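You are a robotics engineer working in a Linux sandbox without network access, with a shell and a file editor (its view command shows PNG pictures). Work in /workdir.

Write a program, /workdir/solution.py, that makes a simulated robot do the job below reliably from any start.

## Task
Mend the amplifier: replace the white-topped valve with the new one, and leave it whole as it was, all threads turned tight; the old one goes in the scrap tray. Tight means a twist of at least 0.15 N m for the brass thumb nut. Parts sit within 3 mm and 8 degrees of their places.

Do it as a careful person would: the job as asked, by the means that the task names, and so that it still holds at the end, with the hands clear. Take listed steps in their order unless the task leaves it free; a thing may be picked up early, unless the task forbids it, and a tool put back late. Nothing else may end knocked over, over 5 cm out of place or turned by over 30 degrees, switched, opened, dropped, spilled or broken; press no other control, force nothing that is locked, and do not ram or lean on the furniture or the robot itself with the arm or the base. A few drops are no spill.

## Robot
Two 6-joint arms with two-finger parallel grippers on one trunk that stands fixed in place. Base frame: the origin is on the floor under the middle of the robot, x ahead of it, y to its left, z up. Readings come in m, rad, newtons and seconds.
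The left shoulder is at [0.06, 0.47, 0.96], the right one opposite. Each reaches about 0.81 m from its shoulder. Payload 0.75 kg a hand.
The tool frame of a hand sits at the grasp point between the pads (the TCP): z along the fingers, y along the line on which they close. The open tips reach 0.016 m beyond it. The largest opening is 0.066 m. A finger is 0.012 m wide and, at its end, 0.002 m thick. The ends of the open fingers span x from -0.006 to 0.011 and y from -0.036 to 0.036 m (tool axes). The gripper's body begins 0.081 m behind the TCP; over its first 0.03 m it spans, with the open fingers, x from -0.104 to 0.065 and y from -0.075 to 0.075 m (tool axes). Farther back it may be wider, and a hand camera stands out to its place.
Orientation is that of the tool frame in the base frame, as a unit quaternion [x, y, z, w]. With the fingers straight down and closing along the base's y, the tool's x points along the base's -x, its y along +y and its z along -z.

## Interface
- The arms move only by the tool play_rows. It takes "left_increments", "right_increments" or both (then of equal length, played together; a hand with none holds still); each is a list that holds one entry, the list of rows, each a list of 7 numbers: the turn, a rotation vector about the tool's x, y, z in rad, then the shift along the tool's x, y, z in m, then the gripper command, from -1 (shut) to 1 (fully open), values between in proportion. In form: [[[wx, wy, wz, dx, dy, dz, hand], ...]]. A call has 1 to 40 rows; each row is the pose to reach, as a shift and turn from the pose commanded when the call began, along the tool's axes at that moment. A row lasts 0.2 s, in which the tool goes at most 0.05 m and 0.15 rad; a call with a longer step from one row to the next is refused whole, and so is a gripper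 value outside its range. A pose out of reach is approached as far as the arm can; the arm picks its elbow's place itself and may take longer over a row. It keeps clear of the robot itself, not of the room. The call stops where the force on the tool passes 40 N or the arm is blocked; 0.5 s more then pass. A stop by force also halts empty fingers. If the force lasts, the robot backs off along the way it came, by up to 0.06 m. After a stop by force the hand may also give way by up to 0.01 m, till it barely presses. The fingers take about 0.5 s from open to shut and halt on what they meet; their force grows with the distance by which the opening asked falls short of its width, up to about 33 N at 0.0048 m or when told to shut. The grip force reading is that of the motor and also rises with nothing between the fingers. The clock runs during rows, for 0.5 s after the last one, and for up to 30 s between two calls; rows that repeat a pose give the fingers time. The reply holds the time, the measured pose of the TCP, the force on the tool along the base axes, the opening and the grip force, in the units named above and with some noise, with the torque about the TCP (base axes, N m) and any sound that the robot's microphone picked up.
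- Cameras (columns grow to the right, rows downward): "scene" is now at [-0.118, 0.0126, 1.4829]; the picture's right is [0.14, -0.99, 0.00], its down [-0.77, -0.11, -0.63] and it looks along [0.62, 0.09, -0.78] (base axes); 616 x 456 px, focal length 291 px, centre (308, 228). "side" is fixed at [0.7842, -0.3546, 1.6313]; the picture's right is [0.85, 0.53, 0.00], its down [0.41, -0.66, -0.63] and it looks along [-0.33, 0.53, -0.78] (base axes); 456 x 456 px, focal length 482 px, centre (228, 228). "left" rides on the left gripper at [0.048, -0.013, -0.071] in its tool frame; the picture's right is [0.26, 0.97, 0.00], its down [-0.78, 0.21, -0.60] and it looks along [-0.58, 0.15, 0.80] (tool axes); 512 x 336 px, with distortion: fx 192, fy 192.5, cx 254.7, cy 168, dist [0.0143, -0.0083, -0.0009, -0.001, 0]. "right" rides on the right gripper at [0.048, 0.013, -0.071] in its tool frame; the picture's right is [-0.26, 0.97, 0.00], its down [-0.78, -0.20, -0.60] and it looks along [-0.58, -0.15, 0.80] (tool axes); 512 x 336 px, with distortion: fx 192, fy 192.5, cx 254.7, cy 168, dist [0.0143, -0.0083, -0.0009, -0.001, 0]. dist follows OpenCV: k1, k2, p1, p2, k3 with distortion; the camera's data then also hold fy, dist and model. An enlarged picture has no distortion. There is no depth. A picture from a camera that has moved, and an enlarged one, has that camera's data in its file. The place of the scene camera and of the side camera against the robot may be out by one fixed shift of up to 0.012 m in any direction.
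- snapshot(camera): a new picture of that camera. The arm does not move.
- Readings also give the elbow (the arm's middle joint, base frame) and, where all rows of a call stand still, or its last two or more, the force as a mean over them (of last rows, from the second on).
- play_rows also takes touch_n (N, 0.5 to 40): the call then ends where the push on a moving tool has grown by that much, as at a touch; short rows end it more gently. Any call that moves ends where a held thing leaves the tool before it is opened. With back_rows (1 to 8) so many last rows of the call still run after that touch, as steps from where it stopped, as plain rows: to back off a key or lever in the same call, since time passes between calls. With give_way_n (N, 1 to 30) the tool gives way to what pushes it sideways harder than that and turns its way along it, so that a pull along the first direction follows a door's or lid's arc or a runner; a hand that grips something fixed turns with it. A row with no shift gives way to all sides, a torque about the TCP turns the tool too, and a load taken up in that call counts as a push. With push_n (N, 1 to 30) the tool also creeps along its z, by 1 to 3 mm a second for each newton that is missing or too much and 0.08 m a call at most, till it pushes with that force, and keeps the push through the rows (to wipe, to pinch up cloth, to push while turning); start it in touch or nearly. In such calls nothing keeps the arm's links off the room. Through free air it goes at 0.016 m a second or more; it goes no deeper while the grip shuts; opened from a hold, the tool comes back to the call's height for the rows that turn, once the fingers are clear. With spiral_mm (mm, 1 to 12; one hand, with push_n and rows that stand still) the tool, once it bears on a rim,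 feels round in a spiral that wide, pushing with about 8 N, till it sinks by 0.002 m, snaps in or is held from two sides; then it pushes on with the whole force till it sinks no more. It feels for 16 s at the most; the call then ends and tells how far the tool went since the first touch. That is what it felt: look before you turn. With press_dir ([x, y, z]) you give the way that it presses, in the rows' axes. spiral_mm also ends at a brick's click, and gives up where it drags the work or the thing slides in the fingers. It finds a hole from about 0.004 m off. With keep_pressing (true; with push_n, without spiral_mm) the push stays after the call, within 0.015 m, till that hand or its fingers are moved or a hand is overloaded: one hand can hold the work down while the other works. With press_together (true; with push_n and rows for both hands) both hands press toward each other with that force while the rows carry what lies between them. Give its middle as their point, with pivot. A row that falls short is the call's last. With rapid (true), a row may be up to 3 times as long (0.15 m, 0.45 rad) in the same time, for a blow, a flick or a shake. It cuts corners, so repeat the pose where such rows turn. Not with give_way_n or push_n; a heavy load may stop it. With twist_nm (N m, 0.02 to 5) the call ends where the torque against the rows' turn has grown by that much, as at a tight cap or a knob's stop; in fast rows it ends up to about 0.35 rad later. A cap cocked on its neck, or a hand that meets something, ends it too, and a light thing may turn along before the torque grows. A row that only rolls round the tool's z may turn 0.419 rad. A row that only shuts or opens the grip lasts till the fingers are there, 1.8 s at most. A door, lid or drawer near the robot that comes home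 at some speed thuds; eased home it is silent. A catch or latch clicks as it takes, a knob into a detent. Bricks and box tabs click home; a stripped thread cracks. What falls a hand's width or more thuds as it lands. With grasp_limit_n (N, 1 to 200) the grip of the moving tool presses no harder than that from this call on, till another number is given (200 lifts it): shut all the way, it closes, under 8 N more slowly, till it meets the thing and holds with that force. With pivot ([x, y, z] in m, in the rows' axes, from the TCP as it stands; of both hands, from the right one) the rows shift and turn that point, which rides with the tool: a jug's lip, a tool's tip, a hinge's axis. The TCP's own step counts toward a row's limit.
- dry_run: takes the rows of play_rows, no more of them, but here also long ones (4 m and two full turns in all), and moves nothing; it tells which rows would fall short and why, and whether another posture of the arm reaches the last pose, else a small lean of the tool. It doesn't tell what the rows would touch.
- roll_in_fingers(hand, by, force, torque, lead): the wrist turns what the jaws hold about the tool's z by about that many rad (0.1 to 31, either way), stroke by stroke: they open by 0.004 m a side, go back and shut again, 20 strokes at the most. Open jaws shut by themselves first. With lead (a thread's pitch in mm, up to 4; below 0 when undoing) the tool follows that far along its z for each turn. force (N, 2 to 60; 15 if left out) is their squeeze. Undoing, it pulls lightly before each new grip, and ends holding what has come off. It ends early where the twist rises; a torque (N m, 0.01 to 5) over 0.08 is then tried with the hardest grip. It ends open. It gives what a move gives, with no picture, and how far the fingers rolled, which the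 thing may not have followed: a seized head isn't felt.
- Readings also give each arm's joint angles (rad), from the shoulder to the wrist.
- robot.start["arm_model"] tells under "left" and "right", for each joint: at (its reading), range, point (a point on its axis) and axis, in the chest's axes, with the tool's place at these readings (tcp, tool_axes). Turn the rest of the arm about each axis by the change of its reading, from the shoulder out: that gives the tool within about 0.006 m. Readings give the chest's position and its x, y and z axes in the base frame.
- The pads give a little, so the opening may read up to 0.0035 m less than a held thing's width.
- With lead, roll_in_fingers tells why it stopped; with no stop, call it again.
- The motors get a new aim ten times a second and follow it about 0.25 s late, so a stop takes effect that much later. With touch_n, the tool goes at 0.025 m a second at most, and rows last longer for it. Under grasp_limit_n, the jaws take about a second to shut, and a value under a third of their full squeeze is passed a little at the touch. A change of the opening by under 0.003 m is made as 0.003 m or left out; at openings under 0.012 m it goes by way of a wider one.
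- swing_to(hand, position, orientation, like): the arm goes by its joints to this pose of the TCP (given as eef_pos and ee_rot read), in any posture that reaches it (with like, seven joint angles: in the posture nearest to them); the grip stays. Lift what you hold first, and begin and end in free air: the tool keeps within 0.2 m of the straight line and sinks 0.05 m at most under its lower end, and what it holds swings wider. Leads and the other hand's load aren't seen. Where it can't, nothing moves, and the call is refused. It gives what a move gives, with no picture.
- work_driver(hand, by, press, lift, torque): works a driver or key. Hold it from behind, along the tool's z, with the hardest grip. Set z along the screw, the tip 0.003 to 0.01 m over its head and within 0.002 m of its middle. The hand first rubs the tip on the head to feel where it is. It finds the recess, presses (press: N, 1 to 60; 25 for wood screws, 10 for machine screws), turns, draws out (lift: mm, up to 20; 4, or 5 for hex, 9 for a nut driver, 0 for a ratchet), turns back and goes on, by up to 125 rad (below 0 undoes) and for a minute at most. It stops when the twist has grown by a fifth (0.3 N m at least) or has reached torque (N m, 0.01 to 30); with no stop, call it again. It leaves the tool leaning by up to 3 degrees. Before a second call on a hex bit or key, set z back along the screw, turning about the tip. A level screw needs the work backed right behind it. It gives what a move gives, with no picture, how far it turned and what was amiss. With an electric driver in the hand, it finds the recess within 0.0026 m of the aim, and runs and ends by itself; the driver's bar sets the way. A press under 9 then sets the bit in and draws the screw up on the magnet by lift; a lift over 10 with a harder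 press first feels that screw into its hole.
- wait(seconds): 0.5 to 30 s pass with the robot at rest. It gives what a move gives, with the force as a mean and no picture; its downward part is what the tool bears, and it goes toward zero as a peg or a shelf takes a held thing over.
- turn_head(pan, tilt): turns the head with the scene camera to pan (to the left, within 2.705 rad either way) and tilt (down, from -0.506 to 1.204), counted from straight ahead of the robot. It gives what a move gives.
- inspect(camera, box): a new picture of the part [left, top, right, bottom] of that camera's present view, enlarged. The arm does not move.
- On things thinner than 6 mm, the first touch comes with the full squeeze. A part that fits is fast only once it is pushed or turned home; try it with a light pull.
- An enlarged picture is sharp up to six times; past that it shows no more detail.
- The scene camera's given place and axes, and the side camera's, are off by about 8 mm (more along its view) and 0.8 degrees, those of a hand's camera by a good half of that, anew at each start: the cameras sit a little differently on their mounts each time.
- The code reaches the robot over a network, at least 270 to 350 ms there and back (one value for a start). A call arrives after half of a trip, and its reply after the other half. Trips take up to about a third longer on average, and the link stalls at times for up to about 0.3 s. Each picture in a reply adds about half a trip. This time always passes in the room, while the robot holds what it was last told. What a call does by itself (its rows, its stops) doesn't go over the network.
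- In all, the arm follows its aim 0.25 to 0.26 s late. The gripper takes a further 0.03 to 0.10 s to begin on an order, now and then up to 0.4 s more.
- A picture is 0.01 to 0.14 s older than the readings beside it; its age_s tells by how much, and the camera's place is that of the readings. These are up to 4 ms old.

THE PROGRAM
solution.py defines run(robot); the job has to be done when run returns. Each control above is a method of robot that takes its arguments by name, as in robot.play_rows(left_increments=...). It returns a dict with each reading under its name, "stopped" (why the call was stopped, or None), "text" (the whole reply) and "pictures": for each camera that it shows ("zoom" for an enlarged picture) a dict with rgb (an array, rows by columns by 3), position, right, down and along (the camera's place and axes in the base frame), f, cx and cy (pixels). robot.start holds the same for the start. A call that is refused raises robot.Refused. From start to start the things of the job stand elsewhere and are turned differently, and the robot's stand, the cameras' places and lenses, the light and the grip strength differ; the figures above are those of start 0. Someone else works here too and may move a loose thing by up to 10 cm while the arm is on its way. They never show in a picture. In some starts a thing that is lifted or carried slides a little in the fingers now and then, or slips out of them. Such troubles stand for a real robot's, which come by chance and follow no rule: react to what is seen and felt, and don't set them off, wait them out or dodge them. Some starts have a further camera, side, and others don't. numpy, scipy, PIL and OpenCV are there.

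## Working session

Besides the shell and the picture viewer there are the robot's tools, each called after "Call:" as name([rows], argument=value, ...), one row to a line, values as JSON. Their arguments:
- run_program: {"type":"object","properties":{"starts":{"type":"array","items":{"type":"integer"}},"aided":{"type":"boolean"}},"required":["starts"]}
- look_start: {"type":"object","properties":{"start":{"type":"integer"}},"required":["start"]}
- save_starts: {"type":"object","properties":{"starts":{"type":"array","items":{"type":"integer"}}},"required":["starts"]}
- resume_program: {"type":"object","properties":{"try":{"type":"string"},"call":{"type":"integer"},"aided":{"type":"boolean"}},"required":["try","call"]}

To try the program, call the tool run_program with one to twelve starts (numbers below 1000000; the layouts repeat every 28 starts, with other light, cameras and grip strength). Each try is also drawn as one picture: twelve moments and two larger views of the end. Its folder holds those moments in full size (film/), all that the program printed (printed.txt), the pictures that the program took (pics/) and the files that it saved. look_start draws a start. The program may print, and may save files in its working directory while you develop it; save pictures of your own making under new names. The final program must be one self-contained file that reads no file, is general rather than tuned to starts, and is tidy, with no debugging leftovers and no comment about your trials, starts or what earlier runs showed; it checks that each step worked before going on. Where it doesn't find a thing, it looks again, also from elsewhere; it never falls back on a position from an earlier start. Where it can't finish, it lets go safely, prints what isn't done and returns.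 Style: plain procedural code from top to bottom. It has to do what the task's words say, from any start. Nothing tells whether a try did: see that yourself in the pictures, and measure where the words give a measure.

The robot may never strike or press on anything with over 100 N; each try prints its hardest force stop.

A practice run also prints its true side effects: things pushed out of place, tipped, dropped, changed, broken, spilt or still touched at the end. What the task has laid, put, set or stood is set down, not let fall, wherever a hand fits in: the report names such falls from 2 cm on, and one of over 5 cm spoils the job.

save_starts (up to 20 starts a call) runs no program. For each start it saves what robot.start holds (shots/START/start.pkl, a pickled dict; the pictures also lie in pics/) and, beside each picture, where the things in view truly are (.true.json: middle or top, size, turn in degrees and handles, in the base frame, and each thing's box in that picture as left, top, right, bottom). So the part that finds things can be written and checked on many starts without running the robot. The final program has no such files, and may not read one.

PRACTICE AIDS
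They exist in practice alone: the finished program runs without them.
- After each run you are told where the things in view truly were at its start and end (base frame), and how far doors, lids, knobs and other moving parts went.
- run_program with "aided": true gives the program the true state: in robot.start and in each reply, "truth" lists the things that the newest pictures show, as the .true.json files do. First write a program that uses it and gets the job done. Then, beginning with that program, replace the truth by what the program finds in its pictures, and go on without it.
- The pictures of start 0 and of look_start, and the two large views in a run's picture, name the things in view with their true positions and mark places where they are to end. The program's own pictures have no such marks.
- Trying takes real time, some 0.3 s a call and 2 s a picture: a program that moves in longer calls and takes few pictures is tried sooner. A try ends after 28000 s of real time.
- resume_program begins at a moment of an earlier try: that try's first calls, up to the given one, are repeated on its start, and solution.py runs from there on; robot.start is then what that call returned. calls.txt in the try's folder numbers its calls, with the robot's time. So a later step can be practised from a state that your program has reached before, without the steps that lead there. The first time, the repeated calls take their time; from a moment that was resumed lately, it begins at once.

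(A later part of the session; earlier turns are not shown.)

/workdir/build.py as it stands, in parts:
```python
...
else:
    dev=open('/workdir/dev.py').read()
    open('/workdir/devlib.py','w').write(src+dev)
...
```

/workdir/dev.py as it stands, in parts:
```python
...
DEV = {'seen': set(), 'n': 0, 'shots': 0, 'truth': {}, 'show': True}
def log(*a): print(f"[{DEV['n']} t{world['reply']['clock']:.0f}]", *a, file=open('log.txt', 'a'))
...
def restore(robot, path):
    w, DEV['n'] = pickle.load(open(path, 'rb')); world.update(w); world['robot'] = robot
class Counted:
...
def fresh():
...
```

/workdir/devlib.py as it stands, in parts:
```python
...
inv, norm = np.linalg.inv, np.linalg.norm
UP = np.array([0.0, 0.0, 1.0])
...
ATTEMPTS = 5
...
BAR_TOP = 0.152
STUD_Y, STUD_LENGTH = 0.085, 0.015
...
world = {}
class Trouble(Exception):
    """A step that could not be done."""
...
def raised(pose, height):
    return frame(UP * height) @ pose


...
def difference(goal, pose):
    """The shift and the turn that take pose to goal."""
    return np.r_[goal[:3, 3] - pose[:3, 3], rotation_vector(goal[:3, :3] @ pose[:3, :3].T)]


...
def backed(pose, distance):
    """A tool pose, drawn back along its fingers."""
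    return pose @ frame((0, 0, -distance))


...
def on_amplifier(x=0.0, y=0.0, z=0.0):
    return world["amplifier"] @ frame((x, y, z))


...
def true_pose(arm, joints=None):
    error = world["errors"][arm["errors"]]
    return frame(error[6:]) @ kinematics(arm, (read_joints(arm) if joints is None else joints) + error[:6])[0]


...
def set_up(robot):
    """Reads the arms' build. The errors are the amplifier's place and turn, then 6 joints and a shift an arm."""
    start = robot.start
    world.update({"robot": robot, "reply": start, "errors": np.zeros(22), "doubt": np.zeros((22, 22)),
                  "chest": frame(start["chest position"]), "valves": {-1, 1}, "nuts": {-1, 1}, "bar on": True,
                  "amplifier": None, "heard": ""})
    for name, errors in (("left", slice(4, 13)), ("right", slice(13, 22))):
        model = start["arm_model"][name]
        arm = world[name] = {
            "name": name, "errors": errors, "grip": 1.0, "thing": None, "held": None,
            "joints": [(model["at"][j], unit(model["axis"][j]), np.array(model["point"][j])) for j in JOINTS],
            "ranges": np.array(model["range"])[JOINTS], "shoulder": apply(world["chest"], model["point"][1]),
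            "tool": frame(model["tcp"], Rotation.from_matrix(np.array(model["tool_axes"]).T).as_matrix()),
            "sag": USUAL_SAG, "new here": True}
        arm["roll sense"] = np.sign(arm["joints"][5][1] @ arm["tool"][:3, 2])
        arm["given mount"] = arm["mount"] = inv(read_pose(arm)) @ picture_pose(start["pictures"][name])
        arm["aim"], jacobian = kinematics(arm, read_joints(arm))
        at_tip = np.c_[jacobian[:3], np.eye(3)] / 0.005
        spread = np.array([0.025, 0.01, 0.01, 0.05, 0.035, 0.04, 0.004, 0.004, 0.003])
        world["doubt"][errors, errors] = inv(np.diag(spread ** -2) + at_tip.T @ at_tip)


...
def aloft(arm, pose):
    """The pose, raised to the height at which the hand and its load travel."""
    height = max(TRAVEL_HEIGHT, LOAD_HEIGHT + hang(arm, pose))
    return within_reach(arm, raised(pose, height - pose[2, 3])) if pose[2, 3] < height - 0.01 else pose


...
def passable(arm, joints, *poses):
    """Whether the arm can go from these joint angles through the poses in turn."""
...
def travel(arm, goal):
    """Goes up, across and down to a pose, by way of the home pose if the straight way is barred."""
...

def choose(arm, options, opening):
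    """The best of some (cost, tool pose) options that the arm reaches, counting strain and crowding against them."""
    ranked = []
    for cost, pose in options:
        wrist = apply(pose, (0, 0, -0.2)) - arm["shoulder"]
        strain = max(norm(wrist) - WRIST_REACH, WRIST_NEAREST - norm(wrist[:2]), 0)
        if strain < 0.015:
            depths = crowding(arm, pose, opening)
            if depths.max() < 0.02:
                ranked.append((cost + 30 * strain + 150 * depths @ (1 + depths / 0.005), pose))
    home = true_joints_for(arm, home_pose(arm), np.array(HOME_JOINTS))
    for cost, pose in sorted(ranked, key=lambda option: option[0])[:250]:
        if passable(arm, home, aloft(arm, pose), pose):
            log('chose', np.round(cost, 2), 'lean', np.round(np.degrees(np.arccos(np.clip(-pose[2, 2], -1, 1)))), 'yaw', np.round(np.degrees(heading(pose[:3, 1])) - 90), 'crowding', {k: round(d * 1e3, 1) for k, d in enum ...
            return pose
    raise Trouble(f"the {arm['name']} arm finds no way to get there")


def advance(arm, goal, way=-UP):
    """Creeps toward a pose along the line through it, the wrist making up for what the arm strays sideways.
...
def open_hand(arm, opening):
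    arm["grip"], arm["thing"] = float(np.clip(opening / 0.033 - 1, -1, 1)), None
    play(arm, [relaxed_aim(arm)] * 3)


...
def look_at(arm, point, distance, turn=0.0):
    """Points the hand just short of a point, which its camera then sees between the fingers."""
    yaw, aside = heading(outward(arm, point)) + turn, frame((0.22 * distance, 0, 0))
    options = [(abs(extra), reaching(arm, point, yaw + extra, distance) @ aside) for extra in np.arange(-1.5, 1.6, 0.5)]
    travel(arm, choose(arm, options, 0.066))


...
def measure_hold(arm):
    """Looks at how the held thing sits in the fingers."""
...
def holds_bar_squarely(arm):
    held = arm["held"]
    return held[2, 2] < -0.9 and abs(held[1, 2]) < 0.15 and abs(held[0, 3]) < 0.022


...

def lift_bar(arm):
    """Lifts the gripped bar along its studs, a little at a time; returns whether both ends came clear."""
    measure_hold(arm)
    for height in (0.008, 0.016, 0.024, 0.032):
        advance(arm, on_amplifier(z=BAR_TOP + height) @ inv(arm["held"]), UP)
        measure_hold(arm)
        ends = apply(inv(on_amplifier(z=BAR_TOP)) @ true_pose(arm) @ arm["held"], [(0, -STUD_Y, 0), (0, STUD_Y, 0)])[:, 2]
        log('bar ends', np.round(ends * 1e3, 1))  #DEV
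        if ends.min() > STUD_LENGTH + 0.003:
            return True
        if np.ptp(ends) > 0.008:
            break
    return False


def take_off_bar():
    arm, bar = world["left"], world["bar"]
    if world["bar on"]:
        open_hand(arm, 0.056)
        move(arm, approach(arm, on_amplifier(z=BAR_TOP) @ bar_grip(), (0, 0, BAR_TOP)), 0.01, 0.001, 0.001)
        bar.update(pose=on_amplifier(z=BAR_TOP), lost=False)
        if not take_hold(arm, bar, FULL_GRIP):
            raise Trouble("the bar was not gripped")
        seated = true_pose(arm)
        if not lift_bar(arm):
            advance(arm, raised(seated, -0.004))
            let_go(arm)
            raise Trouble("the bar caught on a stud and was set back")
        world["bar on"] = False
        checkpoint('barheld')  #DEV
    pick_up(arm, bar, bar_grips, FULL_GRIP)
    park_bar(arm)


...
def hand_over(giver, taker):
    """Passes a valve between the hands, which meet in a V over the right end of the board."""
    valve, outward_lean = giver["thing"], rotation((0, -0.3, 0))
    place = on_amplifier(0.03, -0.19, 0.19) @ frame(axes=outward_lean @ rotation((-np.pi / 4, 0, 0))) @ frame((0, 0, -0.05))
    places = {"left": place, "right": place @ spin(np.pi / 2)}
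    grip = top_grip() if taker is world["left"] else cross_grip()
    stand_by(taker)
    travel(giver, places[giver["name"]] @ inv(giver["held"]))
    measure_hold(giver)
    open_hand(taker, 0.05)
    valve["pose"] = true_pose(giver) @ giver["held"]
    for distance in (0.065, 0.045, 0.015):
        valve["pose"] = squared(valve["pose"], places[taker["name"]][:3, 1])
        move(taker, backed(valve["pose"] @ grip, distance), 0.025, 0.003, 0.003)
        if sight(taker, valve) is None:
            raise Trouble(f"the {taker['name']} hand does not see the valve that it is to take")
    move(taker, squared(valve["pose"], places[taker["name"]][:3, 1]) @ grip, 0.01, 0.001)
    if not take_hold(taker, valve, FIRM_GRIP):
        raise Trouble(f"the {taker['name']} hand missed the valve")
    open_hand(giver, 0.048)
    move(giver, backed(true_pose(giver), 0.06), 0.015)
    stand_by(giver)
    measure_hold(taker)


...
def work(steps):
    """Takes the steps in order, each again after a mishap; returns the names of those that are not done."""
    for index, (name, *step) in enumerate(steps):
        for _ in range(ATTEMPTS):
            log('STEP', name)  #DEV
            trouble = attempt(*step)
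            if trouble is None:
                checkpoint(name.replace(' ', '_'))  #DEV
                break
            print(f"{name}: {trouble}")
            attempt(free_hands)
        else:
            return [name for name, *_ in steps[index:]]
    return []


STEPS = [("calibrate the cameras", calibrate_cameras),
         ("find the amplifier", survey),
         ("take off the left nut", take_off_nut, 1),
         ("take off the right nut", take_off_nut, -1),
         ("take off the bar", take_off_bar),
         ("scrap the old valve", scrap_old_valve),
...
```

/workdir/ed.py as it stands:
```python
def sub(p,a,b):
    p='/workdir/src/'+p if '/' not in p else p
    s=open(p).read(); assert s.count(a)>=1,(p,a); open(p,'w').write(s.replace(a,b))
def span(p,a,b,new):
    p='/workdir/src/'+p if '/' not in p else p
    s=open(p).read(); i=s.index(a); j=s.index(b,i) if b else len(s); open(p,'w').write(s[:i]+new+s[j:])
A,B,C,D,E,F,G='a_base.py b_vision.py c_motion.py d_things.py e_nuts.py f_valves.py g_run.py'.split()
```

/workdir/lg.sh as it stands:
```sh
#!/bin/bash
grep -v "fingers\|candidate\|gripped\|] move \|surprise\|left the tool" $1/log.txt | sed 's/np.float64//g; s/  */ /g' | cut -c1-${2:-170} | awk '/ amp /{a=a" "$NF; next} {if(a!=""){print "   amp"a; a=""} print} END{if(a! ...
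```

```bash
cd /workdir && cut -c1-330 runs/049_start33/log.txt | head -40; ls runs/049_start33/*.jpg | head -20
```

```text
[149 t301] STEP take off the bar
[154 t310] amp 0.94
[154 t310] surprise [-1.5  0.1 -0.5] [-0.05 -0.57  0.02] sd [0.24 0.3  0.31]
[156 t312] amp 0.92
[156 t312] surprise [ 0.  -0.1 -0.4] [-0.1  -0.39  0.1 ] sd [0.22 0.25 0.27]
[160 t318] move 3 [-0.1  0.2  0.9  2.4  3.7  7.1]
[161 t320] took bar 0.035
[161 t320] gripped l p [ -0.8  -3.4 148.7] q6 -0.62 lead [-1 -6  3 -4  1 -2] F [7.3, -10.5, 5.7] T [0.25, 0.26, 0.06] w 0.035 33.1
[162 t323] lifted l p [ -3.1  -4.5 169.2] q6 -0.62 lead [ -4 -31 -10  -9  14  -3] F [0.5, -4.4, -14.5] T [-0.21, -0.29, 0.11] w 0.0349 32.7
[163 t323] hold bar 0.85 [-1.1 -1.1 -1.9 -2.3 12.1 -0.1] at [ 2.2 -0.4 -5.2] [-0.212 -0.037 -0.977]
[171 t334]    lags -1.3(2.2,0.2) -1.6(1.6,-0.1) -1.4(1.1,-0.3) -1.0(-0.1,-0.2) -0.1(0.1,-0.3) 0.4(-0.2,-0.4) 2.7(-0.3,-0.3) 4.6(-0.7,0.1) [1.8, -2.4, 13.4]
[174 t339] TROUBLE take_off_bar the bar caught on a stud and was set back
[176 t342] STEP take off the bar
[179 t345] amp 0.51
[180 t345] amp 0.59
[183 t351] candidate 0.83 [0.3282 0.0855 0.932 ]
[183 t351] candidate 0.45 [0.3302 0.1055 0.932 ]
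[183 t351] spot amp 0.73
[183 t351] spot amp 0.72
[183 t351] candidate 0.46 [0.3702 0.0855 0.842 ]
[183 t351] candidate 0.43 [0.3702 0.0635 0.842 ]
[183 t351] spot amp 0.73
[183 t351] spot amp 0.73
[183 t351] surprise [0. 0. 0.] [-1.08 -2.69 -0.  ] sd [1.6  2.24 1.33]
[183 t351] TROUBLE take_off_bar the amplifier was not where it had been
[183 t351] STEP take off the bar
[187 t364] amp 0.51
[188 t364] amp 0.79
[188 t364] surprise [ 2.6  2.2 -1.9] [-3.22 -0.06 -0.51] sd [0.31 0.47 0.51]
[190 t367] amp 0.46
[191 t367] amp 0.7
[194 t374] candidate 0.81 [0.3344 0.0799 0.932 ]
[194 t374] candidate 0.45 [0.3364 0.0999 0.932 ]
[194 t374] spot amp 0.72
[194 t374] spot amp 0.72
[194 t374] candidate 0.48 [0.3784 0.0779 0.842 ]
[194 t374] candidate 0.44 [0.2824 0.0819 0.842 ]
[194 t374] spot amp 0.72
[194 t374] spot amp 0.71
[196 t383] candidate 0.81 [0.334 0.082 0.932]
runs/049_start33/f0154_001.jpg
runs/049_start33/f0156_002.jpg
runs/049_start33/f0163_003.jpg
runs/049_start33/f0179_004.jpg
runs/049_start33/f0180_005.jpg
runs/049_start33/f0183_006.jpg
runs/049_start33/f0183_007.jpg
runs/049_start33/f0183_008.jpg
runs/049_start33/f0183_009.jpg
runs/049_start33/f0187_010.jpg
runs/049_start33/f0188_011.jpg
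runs/049_start33/f0190_012.jpg
runs/049_start33/f0191_013.jpg
runs/049_start33/f0194_014.jpg
runs/049_start33/f0194_015.jpg
runs/049_start33/f0194_016.jpg
runs/049_start33/f0194_017.jpg
runs/049_start33/f0196_018.jpg
runs/049_start33/f0196_019.jpg
runs/049_start33/f0196_020.jpg
```

```bash
cd /workdir && cat > p4.py <<'EOF'
from ed import *
span(E, 'def lift_bar(arm):', 'def take_off_bar():', '''def lift_bar(arm):
    """Lifts the gripped bar along its studs, centred and levelled anew for each step; returns whether it came clear."""
    for _ in range(9):
        measure_hold(arm)
        pose = inv(on_amplifier(z=BAR_TOP)) @ true_pose(arm) @ arm["held"]
        lowest = pose[2, 3] - STUD_Y * abs(pose[2, 1])
        log('bar ends', np.round(difference(pose, np.eye(4)) * [1e3, 1e3, 1e3, 57, 57, 57], 1), np.round(lowest * 1e3, 1))  #DEV
        if lowest > STUD_LENGTH + 0.003:
            return True
        if not holds_bar_squarely(arm) or abs(arm["held"][0, 2]) > 0.17:
            break
        advance(arm, on_amplifier(z=BAR_TOP + max(lowest, 0) + 0.008) @ inv(arm["held"]), UP)
    return False


''')
sub(E, '''        seated = true_pose(arm)
        if not lift_bar(arm):
            advance(arm, raised(seated, -0.004))
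''', '''        if not lift_bar(arm):
            advance(arm, on_amplifier(z=BAR_TOP - 0.008) @ inv(arm["held"]))
''')
sub(C, '''def choose(arm, options, opening):
    """The best of some (cost, tool pose) options that the arm reaches, counting strain and crowding against them."""
    ranked = []
''', '''def choose(arm, options, opening, run_up=0.045):
    """The best of some (cost, tool pose) options that the arm reaches, counting strain and crowding against them.

    After mishaps, chance has a say, so that the same way is not tried again and again.
    """
    ranked = []
''')
sub(C, '''                ranked.append((cost + 30 * strain + 150 * depths @ (1 + depths / 0.005), pose))
''', '''                cost += 0.4 * world["mishaps"] * world["chance"].random()
                ranked.append((cost + 30 * strain + 150 * depths @ (1 + depths / 0.005), pose))
''')
sub(C, "        if passable(arm, home, aloft(arm, pose), pose):\n", "        if passable(arm, home, aloft(arm, pose), pose, backed(pose, run_up), aloft(arm, backed(pose, run_up))):\n")
sub(C, "travel(arm, choose(arm, options, 0.066))", "travel(arm, choose(arm, options, 0.066, 0.0))")
sub(C, '''"amplifier": None, "heard": ""})''', '''"amplifier": None, "heard": "", "mishaps": 0, "chance": np.random.default_rng(0)})''')
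sub(G, '''        for _ in range(ATTEMPTS):
            log('STEP', name)  #DEV
''', '''        for mishaps in range(ATTEMPTS):
            world["mishaps"] = mishaps
            log('STEP', name)  #DEV
''')
sub(F, '''    measure_hold(giver)
    open_hand(taker, 0.05)
    valve["pose"] = true_pose(giver) @ giver["held"]
''', '''    measure_hold(giver)
    valve["pose"] = true_pose(giver) @ giver["held"]
    if norm(valve["pose"][:3, 2] - place[:3, 2]) > 0.25:
        raise Trouble(f"the {valve['name']} has turned in the fingers")
    open_hand(taker, 0.05)
''')
sub('/workdir/dev.py', "world.update(w); world['robot'] = robot", "world.update(w); world['robot'] = robot; world.setdefault('mishaps', 0); world.setdefault('chance', np.random.default_rng(0))")
EOF
python3 p4.py && cat > e17.py <<'EOF'
def run(robot):
    restore(robot, '/workdir/runs/048_start33/cp_take_off_the_right_nut.pkl'); fresh()
    print(work(STEPS[4:5]))
    print(work(STEPS[7:8]))
    print(work(STEPS[4:5]))
EOF
python3 build.py e17.py
```

```text
(no output)
```

Call:
resume_program(try="048_start33", call=149)

```text
start 33: the program ran to its end; ended at 470 s after 123 calls; force stops 0; side effects: none; picture: runs/050_start33/film.png
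truly, at the start (base frame, m): retainer bar middle [0.33, 0.09, 0.928], turned -90.0 degrees; valve middle [0.33, 0.122, 0.882], turned -90.0 degrees; valve middle [0.519, -0.128, 0.795], turned 169.0 degrees; brass thumb nut middle [0.33, 0.175, 0.939], turned -90.0 degrees; brass thumb nut middle [0.33, 0.005, 0.939], turned -90.0 degrees; white-topped valve middle [0.33, 0.058, 0.882], turned -90.0 degrees; scrap top [0.3, -0.12, 0.796], turned -90.0 degrees; scrap tray middle [0.3, -0.12, 0.807], turned -90.0 degrees; amplifier chassis middle [0.364, 0.09, 0.865], turned -90.0 degrees; service work board middle [0.36, 0.08, 0.793], turned -90.0 degrees; lithium cell middle [0.55, -0.28, 0.819], turned -10.0 degrees; yellow guitar plug middle [0.559, -0.175, 0.787], turned -121.0 degrees; cavity cover middle [0.653, 0.14, 0.932], turned -90.0 degrees; job sheet middle [0.35, -0.415, 0.781], its own corners [[0.266, -0.382, 0.78], [0.291, -0.484, 0.781], [0.434, -0.448, 0.78], [0.409, -0.346, 0.78]], 100% lying open
truly, at the end (base frame, m): retainer bar middle [0.374, 0.283, 0.81], turned 0.0 degrees; valve middle [0.33, 0.122, 0.882], turned -90.0 degrees; valve middle [0.519, -0.128, 0.795], turned 169.0 degrees; brass thumb nut middle [0.427, 0.285, 0.799], turned -158.0 degrees; brass thumb nut middle [0.316, 0.286, 0.799], turned -113.0 degrees; white-topped valve middle [0.33, 0.058, 0.882], turned -90.0 degrees; scrap top [0.3, -0.12, 0.796], turned -90.0 degrees; amplifier chassis middle [0.364, 0.09, 0.865], turned -90.0 degrees; service work board middle [0.36, 0.08, 0.793], turned -90.0 degrees; truss rod wrench middle [0.551, 0.429, 0.8], turned -8.0 degrees; dusting cloth middle [0.599, 0.442, 0.842], its own corners [[0.557, 0.438, 0.81],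 [0.603, 0.392, 0.838], [0.66, 0.46, 0.845], [0.602, 0.422, 0.843]], 66% lying open; polishing rag middle [0.631, 0.42, 0.843], its own corners [[0.559, 0.419, 0.843], [0.636, 0.388, 0.817], [0.691, 0.427, 0.822], [0.631, 0.425, 0.845]], 80% lying open; cavity cover middle [0.653, 0.14, 0.932], turned -90.0 degrees; job sheet middle [0.35, -0.415, 0.781], its own corners [[0.266, -0.382, 0.78], [0.291, -0.484, 0.781], [0.434, -0.448, 0.78], [0.409, -0.346, 0.78]], 100% lying open; amplifier leaflet middle [0.348, 0.63, 0.913], turned -83.0 degrees; spare pickup ring middle [0.605, 0.544, 0.879], turned -2.0 degrees
[]
[]
[]
```

```bash
cd /workdir && ./lg.sh runs/050_start33 220 | grep -v "CHECKPOINT\|^   amp"
```

```text
[149 t301] STEP take off the bar
[159 t318] took bar 0.0352
[160 t318] hold bar 0.89 [ 0.4 -1.6 -0.5 0.8 -0. 0.2] at [ 4.1 -0.1 -2.8] [ 0.001 0.011 -1. ]
[160 t318] bar ends [-1.6 0.4 0.5 -0. 0.8 -0.2] 0.5
[164 t323] lags (no touch) 1.2(1.3,0.6) 0.2(1.2,0.6) 0.9(1.4,-1.2) 1.3(1.4,-0.9)
[165 t323] hold bar 0.91 [-0.1 0. -0.1 0.1 0.5 0.1] at [ 4.1 -0. -3. ] [-0.007 0.014 -1. ]
[165 t323] bar ends [-1.4 0.8 7.3 0.4 -0.2 -0. ] 6.8
[168 t328] lags (no touch) 2.0(1.1,-0.2) 2.9(1.2,-1.1) 2.7(1.5,-1.1)
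[169 t328] hold bar 0.85 [-0. -0. -0.1 -0.1 0.1 0.1] at [ 4. -0.1 -3. ] [-0.009 0.013 -1. ]
[169 t328] bar ends [-1.5 1.1 12.1 0.3 0.1 -0. ] 11.6
[173 t333] lags (no touch) 1.1(1.1,-0.7) 2.7(1.1,-0.7) 2.3(1.0,-0.5) 3.4(0.9,-0.6)
[174 t333] hold bar 0.85 [ 0. 0. -0.2 0.7 -0. -0. ] at [ 4.1 -0. -3.2] [-0.009 0.025 -1. ]
[174 t333] bar ends [-0.8 0.6 16.5 0.1 0.7 0.2] 16.4
[178 t339] lags (no touch) -2.0(0.1,0.4) -0.3(0.3,0.3) 1.4(0.8,-1.5) 2.6(1.0,-1.5)
[179 t339] hold bar 0.87 [ 0. -0. 0.2 -0.6 -0.1 0. ] at [ 4.1 -0. -3. ] [-0.008 0.014 -1. ]
[179 t339] bar ends [-1. 1.5 21.6 -0.1 -0.5 0. ] 21.5
[189 t357] lags 0.9(0.1,0.8) 0.1(1.0,0.3) 1.3(1.2,-0.1) 3.7(1.1,0.0) 5.2(-1.4,0.4) [-3.2, 0.6, 16.0]
[192 t362] STEP put on the bar
[192 t362] chose -2.46 lean 1.0 yaw -0.0 crowding {5: (2.4)}
[195 t366] sight bar 0.98 [ 0.8 0.1 1. -0.1 0.4 -0. ]
[197 t368] sight bar 0.98 [-0.1 -0. -0.2 -0.1 -0. -0.1]
[203 t376] lags (no touch) 0.0(0.8,0.3) 0.3(-0.2,0.7) 0.7(-0.2,0.3) 0.7(-0.7,0.4) 0.4(-0.4,0.1)
[204 t378] took bar 0.036
[206 t380] hold bar 0.93 [ 0.7 0.1 -0.7 -1.4 -0.1 0. ] at [ 3.9 0. -2.4] [ 0.001 -0.028 -1. ]
[213 t391] hold bar 0.86 [-0. 0. -0.1 0.3 0.1 0.1] at [ 3.9 0.1 -2.4] [ 0. -0.023 -1. ]
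[230 t413] lags -2.2(0.3,-0.1) -2.7(0.9,-0.5) -4.5(0.7,-0.3) -4.6(0.7,0.0) -3.4(0.4,0.2) -2.9(0.5,-0.1) -3.4(0.5,0.1) -3.2(0.6,0.1) -2.9(0.7,-0.2) -2.3(0.4,0.1) 0.2(0.4,0.1) 2.4(0.4,0.1) 3.7(0.2,0.4) 5.5(0.2,0.4) [-3.9, 
[231 t413] hold bar 0.88 [ 0.2 -0.3 -2.7 -1.3 0.1 0. ] at [ 4.1 -0.3 -5.1] [-0.002 -0.046 -0.999]
[231 t413] bar [-0.5 -0.2 0.2 0.2 -1.7 -0.1]
[234 t418] STEP take off the bar
[241 t428] took bar 0.035
[242 t428] hold bar 0.88 [ 1. -0.1 -0.5 -0.1 0.1 0. ] at [ 4.5 -0.1 -3.6] [ 0.002 -0.002 -1. ]
[242 t428] bar ends [-0.1 1. 0.5 0.1 -0.1 -0. ] 0.5
[246 t433] lags (no touch) -0.1(0.1,-1.0) -0.4(0.0,-1.1) 1.2(-0.1,-1.0) 1.5(0.4,-0.9)
[247 t433] hold bar 0.87 [ 0. 0. -0. 0.1 -0.2 0. ] at [ 4.5 -0.1 -3.6] [ 0.005 0. -1. ]
[247 t433] bar ends [-0.4 0.9 7. -0.3 0.4 0.1] 6.5
[250 t437] lags (no touch) 0.4(0.2,-1.3) 1.2(0.1,-0.9) 2.3(0.0,-0.9)
[251 t437] hold bar 0.85 [ 0. -0. 0. -0.2 -0.2 0. ] at [ 4.5 -0.1 -3.6] [ 0.008 -0.004 -1. ]
[251 t437] bar ends [-0.1 0.9 12.1 -0. -0.3 -0.1] 12.1
[255 t443] lags (no touch) -0.4(0.1,-1.0) 1.3(0.2,-1.0) 2.7(0.6,-0.5) 3.5(0.5,-0.3)
[256 t443] hold bar 0.85 [ 0. 0. -0.1 0.4 -0. 0. ] at [ 4.5 -0.1 -3.7] [ 0.009 0.003 -1. ]
[256 t443] bar ends [-0.5 0.3 16.8 -0.2 0.4 -0. ] 16.4
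[260 t450] lags (no touch) 0.4(-0.5,-0.3) 2.1(-0.5,-0.3) 3.7(0.4,-0.8) 4.7(0.5,-1.2)
[261 t450] hold bar 0.86 [ 0. 0. -0. 0.2 -0. -0. ] at [ 4.5 -0.1 -3.8] [ 0.009 0.007 -1. ]
[261 t450] bar ends [-0.5 1.2 19.8 0.2 0.4 -0. ] 19.5
[269 t465] lags 0.8(-0.7,1.0) -0.6(1.0,0.3) 1.4(-0.2,0.7) 3.6(-0.8,0.8) [0.7, -0.5, 12.7]
```

```bash
cd /workdir && python3 build.py dev && cp -r src src_051
```

```text
(no output)
```

Call:
run_program(starts=[41,42,45,47,48,51,52,55,61])

```text
start 41: the program ran to its end; ended at 1239 s after 650 calls; force stops 1, the hardest at 40 N; side effects: none; picture: runs/051_start41/film.png
truly, at the start (base frame, m): retainer bar middle [0.38, 0.14, 0.928], turned -90.0 degrees; valve middle [0.38, 0.172, 0.882], turned -90.0 degrees; valve middle [0.538, -0.171, 0.795], turned -29.0 degrees; brass thumb nut middle [0.38, 0.225, 0.939], turned -90.0 degrees; brass thumb nut middle [0.38, 0.055, 0.939], turned -90.0 degrees; white-topped valve middle [0.38, 0.108, 0.882], turned -90.0 degrees; scrap top [0.358, -0.094, 0.796], turned 50.0 degrees; amplifier chassis middle [0.414, 0.14, 0.865], turned -90.0 degrees; scrap tray middle [0.358, -0.094, 0.807], turned 50.0 degrees; service work board middle [0.41, 0.13, 0.793], turned -90.0 degrees; cavity cover middle [0.703, 0.19, 0.932], turned -90.0 degrees; job sheet middle [0.4, -0.365, 0.781], its own corners [[0.315, -0.332, 0.78], [0.341, -0.434, 0.781], [0.484, -0.398, 0.78], [0.459, -0.296, 0.78]], 100% lying open
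truly, at the end (base frame, m): retainer bar middle [0.38, 0.138, 0.928], turned -89.0 degrees; valve middle [0.379, 0.171, 0.882], turned -89.0 degrees; valve middle [0.38, 0.107, 0.882], turned -47.0 degrees; brass thumb nut middle [0.378, 0.224, 0.939], turned -160.0 degrees; brass thumb nut middle [0.38, 0.054, 0.939], turned -172.0 degrees; white-topped valve middle [0.357, -0.09, 0.812], turned -40.0 degrees; scrap top [0.359, -0.094, 0.796], turned 50.0 degrees; amplifier chassis middle [0.413, 0.139, 0.865], turned -89.0 degrees; job sheet middle [0.4, -0.365, 0.781], its own corners [[0.315, -0.332, 0.78], [0.341, -0.434, 0.781], [0.484, -0.398, 0.78], [0.459, -0.296, 0.78]], 100% lying open; service work board middle [0.41, 0.13, 0.793], turned -90.0 degrees; scrap tray middle [0.359, -0.094, 0.807], turned 50.0 degrees; mixing cup middle [0.57, -0.4, 0.808], turned -90.0 degrees; lithium cell middle [0.6, -0.29, 0.819], turned 30.0 degrees; lithium cell middle [0.6, -0.23, 0.819], turned -10.0 degrees
truly, parts that move: test button slides from 0 (shut) to 2 (open) mm: -0 at the start, -0 to -0 on the way, -0 at the end; guitar blend knob turns from 0 (shut) to 300 (open) degrees: 300 at the start, 300 to 300 on the way, 300 at the end; guitar tone knob turns from 0 (shut) to 300 (open) degrees: 300 at the start, 300 to 300 on the way, 300 at the end; case carrying handle turns from 0 (shut) to 90 (open) degrees: 0 at the start, 0 to 0 on the way, 0 at the end
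The amplifier is mended.

start 42: the program ran to its end; ended at 1852 s after 1004 calls; force stops 0; side effects: none; picture: runs/051_start42/film.png
truly, at the start (base frame, m): retainer bar middle [0.43, 0.09, 0.928], turned -90.0 degrees; valve middle [0.43, 0.122, 0.882], turned -90.0 degrees; valve middle [0.503, -0.16, 0.807], turned 165.0 degrees; brass thumb nut middle [0.43, 0.175, 0.939], turned -90.0 degrees; brass thumb nut middle [0.43, 0.005, 0.939], turned -90.0 degrees; white-topped valve middle [0.43, 0.058, 0.882], turned -90.0 degrees; scrap top [0.4, -0.12, 0.796], turned -90.0 degrees; amplifier chassis middle [0.464, 0.09, 0.865], turned -90.0 degrees; scrap tray middle [0.4, -0.12, 0.807], turned -90.0 degrees; service work board middle [0.46, 0.08, 0.793], turned -90.0 degrees
truly, at the end (base frame, m): retainer bar middle [0.429, 0.092, 0.928], turned -90.0 degrees; valve middle [0.429, 0.123, 0.882], turned -90.0 degrees; valve middle [0.429, 0.059, 0.882], turned -141.0 degrees; brass thumb nut middle [0.43, 0.176, 0.939], turned -159.0 degrees; brass thumb nut middle [0.428, 0.006, 0.939], turned 100.0 degrees; white-topped valve middle [0.398, -0.116, 0.812], turned 0.0 degrees; scrap top [0.4, -0.119, 0.796], turned -90.0 degrees; job sheet middle [0.45, -0.415, 0.781], its own corners [[0.365, -0.382, 0.78], [0.391, -0.484, 0.781], [0.534, -0.448, 0.78], [0.509, -0.346, 0.78]], 100% lying open; scrap tray middle [0.4, -0.119, 0.807], turned -90.0 degrees; amplifier chassis middle [0.463, 0.091, 0.865], turned -90.0 degrees; amplifier leaflet middle [0.437, 0.609, 0.913], turned -90.0 degrees; service work board middle [0.459, 0.081, 0.793], turned -90.0 degrees
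truly, parts that move: case carrying handle turns from 0 (shut) to 90 (open) degrees: 0 at the start, 0 to 0 on the way, 0 at the end; guitar blend knob turns from 0 (shut) to 300 (open) degrees: 300 at the start, 300 to 300 on the way, 300 at the end; guitar tone knob turns from 0 (shut) to 300 (open) degrees: 300 at the start, 300 to 300 on the way, 300 at the end
The amplifier is mended.

start 45: the program ran to its end; ended at 1396 s after 743 calls; force stops 0; side effects: none; picture: runs/051_start45/film.png
truly, at the start (base frame, m): retainer bar middle [0.43, 0.14, 0.928], turned -90.0 degrees; valve middle [0.43, 0.172, 0.882], turned -90.0 degrees; valve middle [0.559, -0.09, 0.806], turned 129.0 degrees; brass thumb nut middle [0.43, 0.225, 0.939], turned -90.0 degrees; brass thumb nut middle [0.43, 0.055, 0.939], turned -90.0 degrees; white-topped valve middle [0.43, 0.108, 0.882], turned -90.0 degrees; scrap top [0.4, -0.07, 0.796], turned -90.0 degrees; amplifier chassis middle [0.464, 0.14, 0.865], turned -90.0 degrees; scrap tray middle [0.4, -0.07, 0.807], turned -90.0 degrees; service work board middle [0.46, 0.13, 0.793], turned -90.0 degrees; cavity cover middle [0.753, 0.19, 0.932], turned -90.0 degrees
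truly, at the end (base frame, m): retainer bar middle [0.429, 0.141, 0.928], turned -90.0 degrees; valve middle [0.43, 0.172, 0.882], turned -90.0 degrees; valve middle [0.43, 0.108, 0.882], turned -166.0 degrees; brass thumb nut middle [0.43, 0.225, 0.939], turned -153.0 degrees; brass thumb nut middle [0.43, 0.055, 0.939], turned -35.0 degrees; white-topped valve middle [0.402, -0.065, 0.812], turned 0.0 degrees; scrap top [0.4, -0.07, 0.796], turned -90.0 degrees; job sheet middle [0.45, -0.365, 0.781], its own corners [[0.366, -0.332, 0.78], [0.391, -0.434, 0.781], [0.534, -0.398, 0.78], [0.509, -0.296, 0.78]], 100% lying open; amplifier chassis middle [0.464, 0.14, 0.865], turned -90.0 degrees; service work board middle [0.46, 0.13, 0.793], turned -90.0 degrees; scrap tray middle [0.4, -0.07, 0.807], turned -90.0 degrees
truly, parts that move: case carrying handle turns from 0 (shut) to 90 (open) degrees: 0 at the start, 0 to 0 on the way, 0 at the end; guitar blend knob turns from 0 (shut) to 300 (open) degrees: 300 at the start, 300 to 300 on the way, 300 at the end; guitar tone knob turns from 0 (shut) to 300 (open) degrees: 300 at the start, 300 to 300 on the way, 300 at the end; test button slides from 0 (shut) to 2 (open) mm: -0 at the start, -0 to -0 on the way, -0 at the end; top tool drawer unit drawer slides from 0 (shut) to 375 (open) mm: 0 at the start, 0 to 0 on the way, 0 at the end
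The amplifier is mended.

start 47: the program ran to its end; ended at 1214 s after 686 calls; force stops 0; side effects: none; picture: runs/051_start47/film.png
truly, at the start (base frame, m): retainer bar middle [0.48, 0.19, 0.928], turned -90.0 degrees; valve middle [0.48, 0.222, 0.882], turned -90.0 degrees; valve middle [0.542, -0.082, 0.806], turned 30.0 degrees; brass thumb nut middle [0.48, 0.275, 0.939], turned -90.0 degrees; brass thumb nut middle [0.48, 0.105, 0.939], turned -90.0 degrees; white-topped valve middle [0.48, 0.158, 0.882], turned -90.0 degrees; scrap top [0.45, -0.02, 0.796], turned -90.0 degrees; scrap tray middle [0.45, -0.02, 0.807], turned -90.0 degrees; amplifier chassis middle [0.514, 0.19, 0.865], turned -90.0 degrees; service work board middle [0.51, 0.18, 0.793], turned -90.0 degrees
truly, at the end (base frame, m): retainer bar middle [0.48, 0.189, 0.928], turned -90.0 degrees; valve middle [0.48, 0.222, 0.882], turned -90.0 degrees; valve middle [0.48, 0.158, 0.882], turned -149.0 degrees; brass thumb nut middle [0.48, 0.275, 0.939], turned -109.0 degrees; brass thumb nut middle [0.48, 0.105, 0.939], turned -72.0 degrees; white-topped valve middle [0.451, -0.017, 0.812], turned 0.0 degrees; scrap top [0.451, -0.02, 0.796], turned -90.0 degrees; amplifier chassis middle [0.514, 0.19, 0.865], turned -90.0 degrees; job sheet middle [0.5, -0.315, 0.781], its own corners [[0.416, -0.282, 0.78], [0.441, -0.384, 0.781], [0.584, -0.348, 0.78], [0.559, -0.246, 0.78]], 100% lying open; service work board middle [0.51, 0.18, 0.793], turned -90.0 degrees
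truly, parts that move: case carrying handle turns from 0 (shut) to 90 (open) degrees: 0 at the start, 0 to 0 on the way, 0 at the end; guitar blend knob turns from 0 (shut) to 300 (open) degrees: 300 at the start, 300 to 300 on the way, 300 at the end; guitar tone knob turns from 0 (shut) to 300 (open) degrees: 300 at the start, 300 to 300 on the way, 300 at the end; test button slides from 0 (shut) to 2 (open) mm: -0 at the start, -0 to -0 on the way, -0 at the end; guitar volume knob turns from 0 (shut) to 300 (open) degrees: 300 at the start, 300 to 300 on the way, 300 at the end
The amplifier is mended.

start 48: the program ran to its end; ended at 1127 s after 607 calls; force stops 0; side effects: none; picture: runs/051_start48/film.png
truly, at the start (base frame, m): retainer bar middle [0.33, 0.09, 0.928], turned -90.0 degrees; valve middle [0.33, 0.122, 0.882], turned -90.0 degrees; valve middle [0.421, -0.219, 0.795], turned -90.0 degrees; brass thumb nut middle [0.33, 0.175, 0.939], turned -90.0 degrees; brass thumb nut middle [0.33, 0.005, 0.939], turned -90.0 degrees; white-topped valve middle [0.33, 0.058, 0.882], turned -90.0 degrees; scrap top [0.323, -0.16, 0.796], turned -92.0 degrees; amplifier chassis middle [0.364, 0.09, 0.865], turned -90.0 degrees; scrap tray middle [0.323, -0.16, 0.807], turned -92.0 degrees; service work board middle [0.36, 0.08, 0.793], turned -90.0 degrees; cavity cover middle [0.653, 0.14, 0.932], turned -90.0 degrees; yellow guitar plug middle [0.559, -0.175, 0.787], turned 62.0 degrees; lithium cell middle [0.55, -0.28, 0.819], turned -10.0 degrees
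truly, at the end (base frame, m): retainer bar middle [0.331, 0.089, 0.928], turned -90.0 degrees; valve middle [0.33, 0.122, 0.882], turned -90.0 degrees; valve middle [0.33, 0.058, 0.882], turned 75.0 degrees; brass thumb nut middle [0.33, 0.175, 0.939], turned -168.0 degrees; brass thumb nut middle [0.33, 0.005, 0.939], turned -135.0 degrees; white-topped valve middle [0.328, -0.159, 0.812], turned -3.0 degrees; scrap top [0.324, -0.16, 0.796], turned -91.0 degrees; scrap tray middle [0.324, -0.16, 0.807], turned -91.0 degrees; job sheet middle [0.35, -0.415, 0.781], its own corners [[0.266, -0.382, 0.78], [0.291, -0.484, 0.781], [0.434, -0.448, 0.78], [0.409, -0.346, 0.78]], 100% lying open; amplifier chassis middle [0.364, 0.09, 0.865], turned -90.0 degrees; lithium cell middle [0.55, -0.28, 0.819], turned -10.0 degrees; lithium cell middle [0.55, -0.34, 0.819], turned 30.0 degrees; mixing cup middle [0.52, -0.45, 0.808], turned -90.0 degrees; service work board middle [0.36, 0.08, 0.793], turned -90.0 degrees; truss rod wrench middle [0.551, 0.429, 0.8], turned -8.0 degrees; amplifier leaflet middle [0.382, 0.634, 0.913], turned -91.0 degrees
truly, parts that move: guitar blend knob turns from 0 (shut) to 300 (open) degrees: 300 at the start, 300 to 300 on the way, 300 at the end; guitar tone knob turns from 0 (shut) to 300 (open) degrees: 300 at the start, 300 to 300 on the way, 300 at the end; guitar volume knob turns from 0 (shut) to 300 (open) degrees: 300 at the start, 300 to 300 on the way, 300 at the end
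The amplifier is mended.

start 51: the program ran to its end; ended at 1817 s after 912 calls; force stops 0; side effects: none; picture: runs/051_start51/film.png
truly, at the start (base frame, m): retainer bar middle [0.38, 0.04, 0.928], turned -90.0 degrees; valve middle [0.38, 0.072, 0.882], turned -90.0 degrees; valve middle [0.56, -0.193, 0.795], turned 173.0 degrees; brass thumb nut middle [0.38, 0.125, 0.939], turned -90.0 degrees; brass thumb nut middle [0.38, -0.045, 0.939], turned -90.0 degrees; white-topped valve middle [0.38, 0.008, 0.882], turned -90.0 degrees; scrap top [0.35, -0.17, 0.796], turned -90.0 degrees; amplifier chassis middle [0.414, 0.04, 0.865], turned -90.0 degrees; scrap tray middle [0.35, -0.17, 0.807], turned -90.0 degrees; service work board middle [0.41, 0.03, 0.793], turned -90.0 degrees
truly, at the end (base frame, m): retainer bar middle [0.379, 0.04, 0.928], turned -90.0 degrees; valve middle [0.38, 0.072, 0.882], turned -90.0 degrees; valve middle [0.379, 0.008, 0.882], turned -16.0 degrees; brass thumb nut middle [0.38, 0.125, 0.939], turned -165.0 degrees; brass thumb nut middle [0.379, -0.045, 0.939], turned -99.0 degrees; white-topped valve middle [0.346, -0.167, 0.812], turned 0.0 degrees; scrap top [0.35, -0.17, 0.796], turned -90.0 degrees; scrap tray middle [0.35, -0.17, 0.807], turned -90.0 degrees; amplifier leaflet middle [0.408, 0.569, 0.913], turned -95.0 degrees; job sheet middle [0.4, -0.465, 0.781], its own corners [[0.315, -0.432, 0.78], [0.341, -0.534, 0.781], [0.484, -0.498, 0.78], [0.459, -0.396, 0.78]], 100% lying open; amplifier chassis middle [0.414, 0.04, 0.865], turned -90.0 degrees; lithium cell middle [0.6, -0.33, 0.819], turned -10.0 degrees; lithium cell middle [0.6, -0.39, 0.819], turned 30.0 degrees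; truss rod wrench middle [0.601, 0.379, 0.8], turned -8.0 degrees; service work board middle [0.41, 0.03, 0.793], turned -90.0 degrees; mixing cup middle [0.57, -0.5, 0.808], turned -90.0 degrees
truly, parts that move: guitar blend knob turns from 0 (shut) to 300 (open) degrees: 300 at the start, 300 to 300 on the way, 300 at the end; guitar tone knob turns from 0 (shut) to 300 (open) degrees: 300 at the start, 300 to 300 on the way, 300 at the end; case carrying handle turns from 0 (shut) to 90 (open) degrees: 0 at the start, 0 to 0 on the way, 0 at the end; guitar volume knob turns from 0 (shut) to 300 (open) degrees: 300 at the start, 300 to 300 on the way, 300 at the end
The amplifier is mended.

start 52: the program ran to its end; ended at 1693 s after 832 calls; force stops 0; side effects: none; picture: runs/051_start52/film.png
truly, at the start (base frame, m): retainer bar middle [0.38, 0.09, 0.928], turned -90.0 degrees; valve middle [0.38, 0.122, 0.882], turned -90.0 degrees; valve middle [0.493, -0.18, 0.807], turned 169.0 degrees; brass thumb nut middle [0.38, 0.175, 0.939], turned -90.0 degrees; brass thumb nut middle [0.38, 0.005, 0.939], turned -90.0 degrees; white-topped valve middle [0.38, 0.058, 0.882], turned -90.0 degrees; scrap top [0.35, -0.12, 0.796], turned -90.0 degrees; amplifier chassis middle [0.414, 0.09, 0.865], turned -90.0 degrees; scrap tray middle [0.35, -0.12, 0.807], turned -90.0 degrees; service work board middle [0.41, 0.08, 0.793], turned -90.0 degrees; cavity cover middle [0.703, 0.14, 0.932], turned -90.0 degrees
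truly, at the end (base frame, m): retainer bar middle [0.379, 0.091, 0.928], turned -90.0 degrees; valve middle [0.379, 0.122, 0.882], turned -90.0 degrees; valve middle [0.379, 0.058, 0.882], turned -165.0 degrees; brass thumb nut middle [0.379, 0.175, 0.939], turned -46.0 degrees; brass thumb nut middle [0.379, 0.005, 0.939], turned -90.0 degrees; white-topped valve middle [0.356, -0.116, 0.811], turned -1.0 degrees; scrap top [0.35, -0.119, 0.796], turned -90.0 degrees; job sheet middle [0.4, -0.415, 0.781], its own corners [[0.316, -0.382, 0.78], [0.341, -0.484, 0.781], [0.484, -0.448, 0.78], [0.459, -0.346, 0.78]], 100% lying open; scrap tray middle [0.35, -0.119, 0.807], turned -90.0 degrees; amplifier chassis middle [0.413, 0.09, 0.865], turned -90.0 degrees; amplifier leaflet middle [0.406, 0.584, 0.913], turned -93.0 degrees; service work board middle [0.41, 0.08, 0.793], turned -90.0 degrees; lithium cell middle [0.6, -0.28, 0.819], turned -10.0 degrees; lithium cell middle [0.6, -0.34, 0.819], turned 30.0 degrees; mixing cup middle [0.57, -0.45, 0.808], turned -90.0 degrees; truss rod wrench middle [0.601, 0.429, 0.8], turned -8.0 degrees
truly, parts that move: guitar blend knob turns from 0 (shut) to 300 (open) degrees: 300 at the start, 300 to 300 on the way, 300 at the end; guitar tone knob turns from 0 (shut) to 300 (open) degrees: 300 at the start, 300 to 300 on the way, 300 at the end; guitar volume knob turns from 0 (shut) to 300 (open) degrees: 300 at the start, 300 to 300 on the way, 300 at the end
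The amplifier is mended.

start 55: the program ran to its end; ended at 1175 s after 645 calls; force stops 0; side effects: none; picture: runs/051_start55/film.png
truly, at the start (base frame, m): retainer bar middle [0.33, 0.09, 0.928], turned -90.0 degrees; valve middle [0.33, 0.122, 0.882], turned -90.0 degrees; valve middle [0.518, -0.136, 0.795], turned -23.0 degrees; brass thumb nut middle [0.33, 0.175, 0.939], turned -90.0 degrees; brass thumb nut middle [0.33, 0.005, 0.939], turned -90.0 degrees; white-topped valve middle [0.33, 0.058, 0.882], turned -90.0 degrees; scrap top [0.316, -0.152, 0.796], turned -62.0 degrees; amplifier chassis middle [0.364, 0.09, 0.865], turned -90.0 degrees; scrap tray middle [0.316, -0.152, 0.807], turned -62.0 degrees; service work board middle [0.36, 0.08, 0.793], turned -90.0 degrees; cavity cover middle [0.653, 0.14, 0.932], turned -90.0 degrees; yellow guitar plug middle [0.559, -0.175, 0.787], turned -125.0 degrees; lithium cell middle [0.55, -0.28, 0.819], turned -10.0 degrees
truly, at the end (base frame, m): retainer bar middle [0.331, 0.089, 0.928], turned -90.0 degrees; valve middle [0.33, 0.122, 0.882], turned -90.0 degrees; valve middle [0.33, 0.058, 0.882], turned -19.0 degrees; brass thumb nut middle [0.33, 0.175, 0.939], turned -169.0 degrees; brass thumb nut middle [0.33, 0.005, 0.939], turned -139.0 degrees; white-topped valve middle [0.313, -0.151, 0.811], turned 28.0 degrees; scrap top [0.317, -0.152, 0.796], turned -61.0 degrees; scrap tray middle [0.317, -0.152, 0.807], turned -61.0 degrees; job sheet middle [0.35, -0.415, 0.781], its own corners [[0.266, -0.382, 0.78], [0.291, -0.484, 0.781], [0.434, -0.448, 0.78], [0.409, -0.346, 0.78]], 100% lying open; amplifier chassis middle [0.364, 0.09, 0.865],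 turned -90.0 degrees; lithium cell middle [0.55, -0.28, 0.819], turned -10.0 degrees; lithium cell middle [0.55, -0.34, 0.819], turned 30.0 degrees; amplifier leaflet middle [0.354, 0.597, 0.913], turned -93.0 degrees; mixing cup middle [0.52, -0.45, 0.808], turned -90.0 degrees; service work board middle [0.36, 0.08, 0.793], turned -90.0 degrees; truss rod wrench middle [0.551, 0.429, 0.8], turned -8.0 degrees
truly, parts that move: guitar blend knob turns from 0 (shut) to 300 (open) degrees: 300 at the start, 300 to 300 on the way, 300 at the end; guitar tone knob turns from 0 (shut) to 300 (open) degrees: 300 at the start, 300 to 300 on the way, 300 at the end; case carrying handle turns from 0 (shut) to 90 (open) degrees: 0 at the start, 0 to 0 on the way, 0 at the end
The amplifier is mended.

start 61: the program ran to its end; ended at 1170 s after 613 calls; force stops 0; side effects: none; picture: runs/051_start61/film.png
truly, at the start (base frame, m): retainer bar middle [0.33, 0.09, 0.928], turned -90.0 degrees; valve middle [0.33, 0.122, 0.882], turned -90.0 degrees; valve middle [0.519, -0.128, 0.795], turned 169.0 degrees; brass thumb nut middle [0.33, 0.175, 0.939], turned -90.0 degrees; brass thumb nut middle [0.33, 0.005, 0.939], turned -90.0 degrees; white-topped valve middle [0.33, 0.058, 0.882], turned -90.0 degrees; scrap top [0.3, -0.12, 0.796], turned -90.0 degrees; scrap tray middle [0.3, -0.12, 0.807], turned -90.0 degrees; amplifier chassis middle [0.364, 0.09, 0.865], turned -90.0 degrees; service work board middle [0.36, 0.08, 0.793], turned -90.0 degrees; guitar blend knob middle [0.623, 0.162, 0.889], turned to 300.0 degrees (shut 0.0, open 300.0); cavity cover middle [0.653, 0.14, 0.932], turned -90.0 degrees; yellow guitar plug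 middle [0.559, -0.175, 0.787], turned -121.0 degrees; lithium cell middle [0.55, -0.28, 0.819], turned -10.0 degrees
truly, at the end (base frame, m): retainer bar middle [0.33, 0.09, 0.928], turned -91.0 degrees; valve middle [0.33, 0.122, 0.882], turned -90.0 degrees; valve middle [0.33, 0.058, 0.882], turned 16.0 degrees; brass thumb nut middle [0.33, 0.175, 0.939], turned -172.0 degrees; brass thumb nut middle [0.33, 0.005, 0.939], turned -134.0 degrees; white-topped valve middle [0.3, -0.116, 0.811], turned 0.0 degrees; scrap top [0.3, -0.12, 0.796], turned -90.0 degrees; job sheet middle [0.35, -0.415, 0.781], its own corners [[0.265, -0.382, 0.78], [0.291, -0.484, 0.781], [0.434, -0.448, 0.78], [0.409, -0.346, 0.78]], 100% lying open; scrap tray middle [0.3, -0.12, 0.807], turned -90.0 degrees; amplifier chassis middle [0.364, 0.09, 0.865], turned -90.0 degrees; lithium cell middle [0.55, -0.28, 0.819], turned -10.0 degrees; lithium cell middle [0.55, -0.34, 0.819], turned 30.0 degrees; mixing cup middle [0.52, -0.45, 0.808], turned -90.0 degrees; service work board middle [0.36, 0.08, 0.793], turned -90.0 degrees; amplifier leaflet middle [0.349, 0.63, 0.913], turned -83.0 degrees; truss rod wrench middle [0.551, 0.429, 0.8], turned -8.0 degrees
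truly, parts that move: guitar blend knob turns from 0 (shut) to 300 (open) degrees: 300 at the start, 300 to 300 on the way, 300 at the end; guitar tone knob turns from 0 (shut) to 300 (open) degrees: 300 at the start, 300 to 300 on the way, 300 at the end; case carrying handle turns from 0 (shut) to 90 (open) degrees: 0 at the start, 0 to 0 on the way, 0 at the end; guitar volume knob turns from 0 (shut) to 300 (open) degrees: 300 at the start, 300 to 300 on the way, 300 at the end
The amplifier is mended.
```

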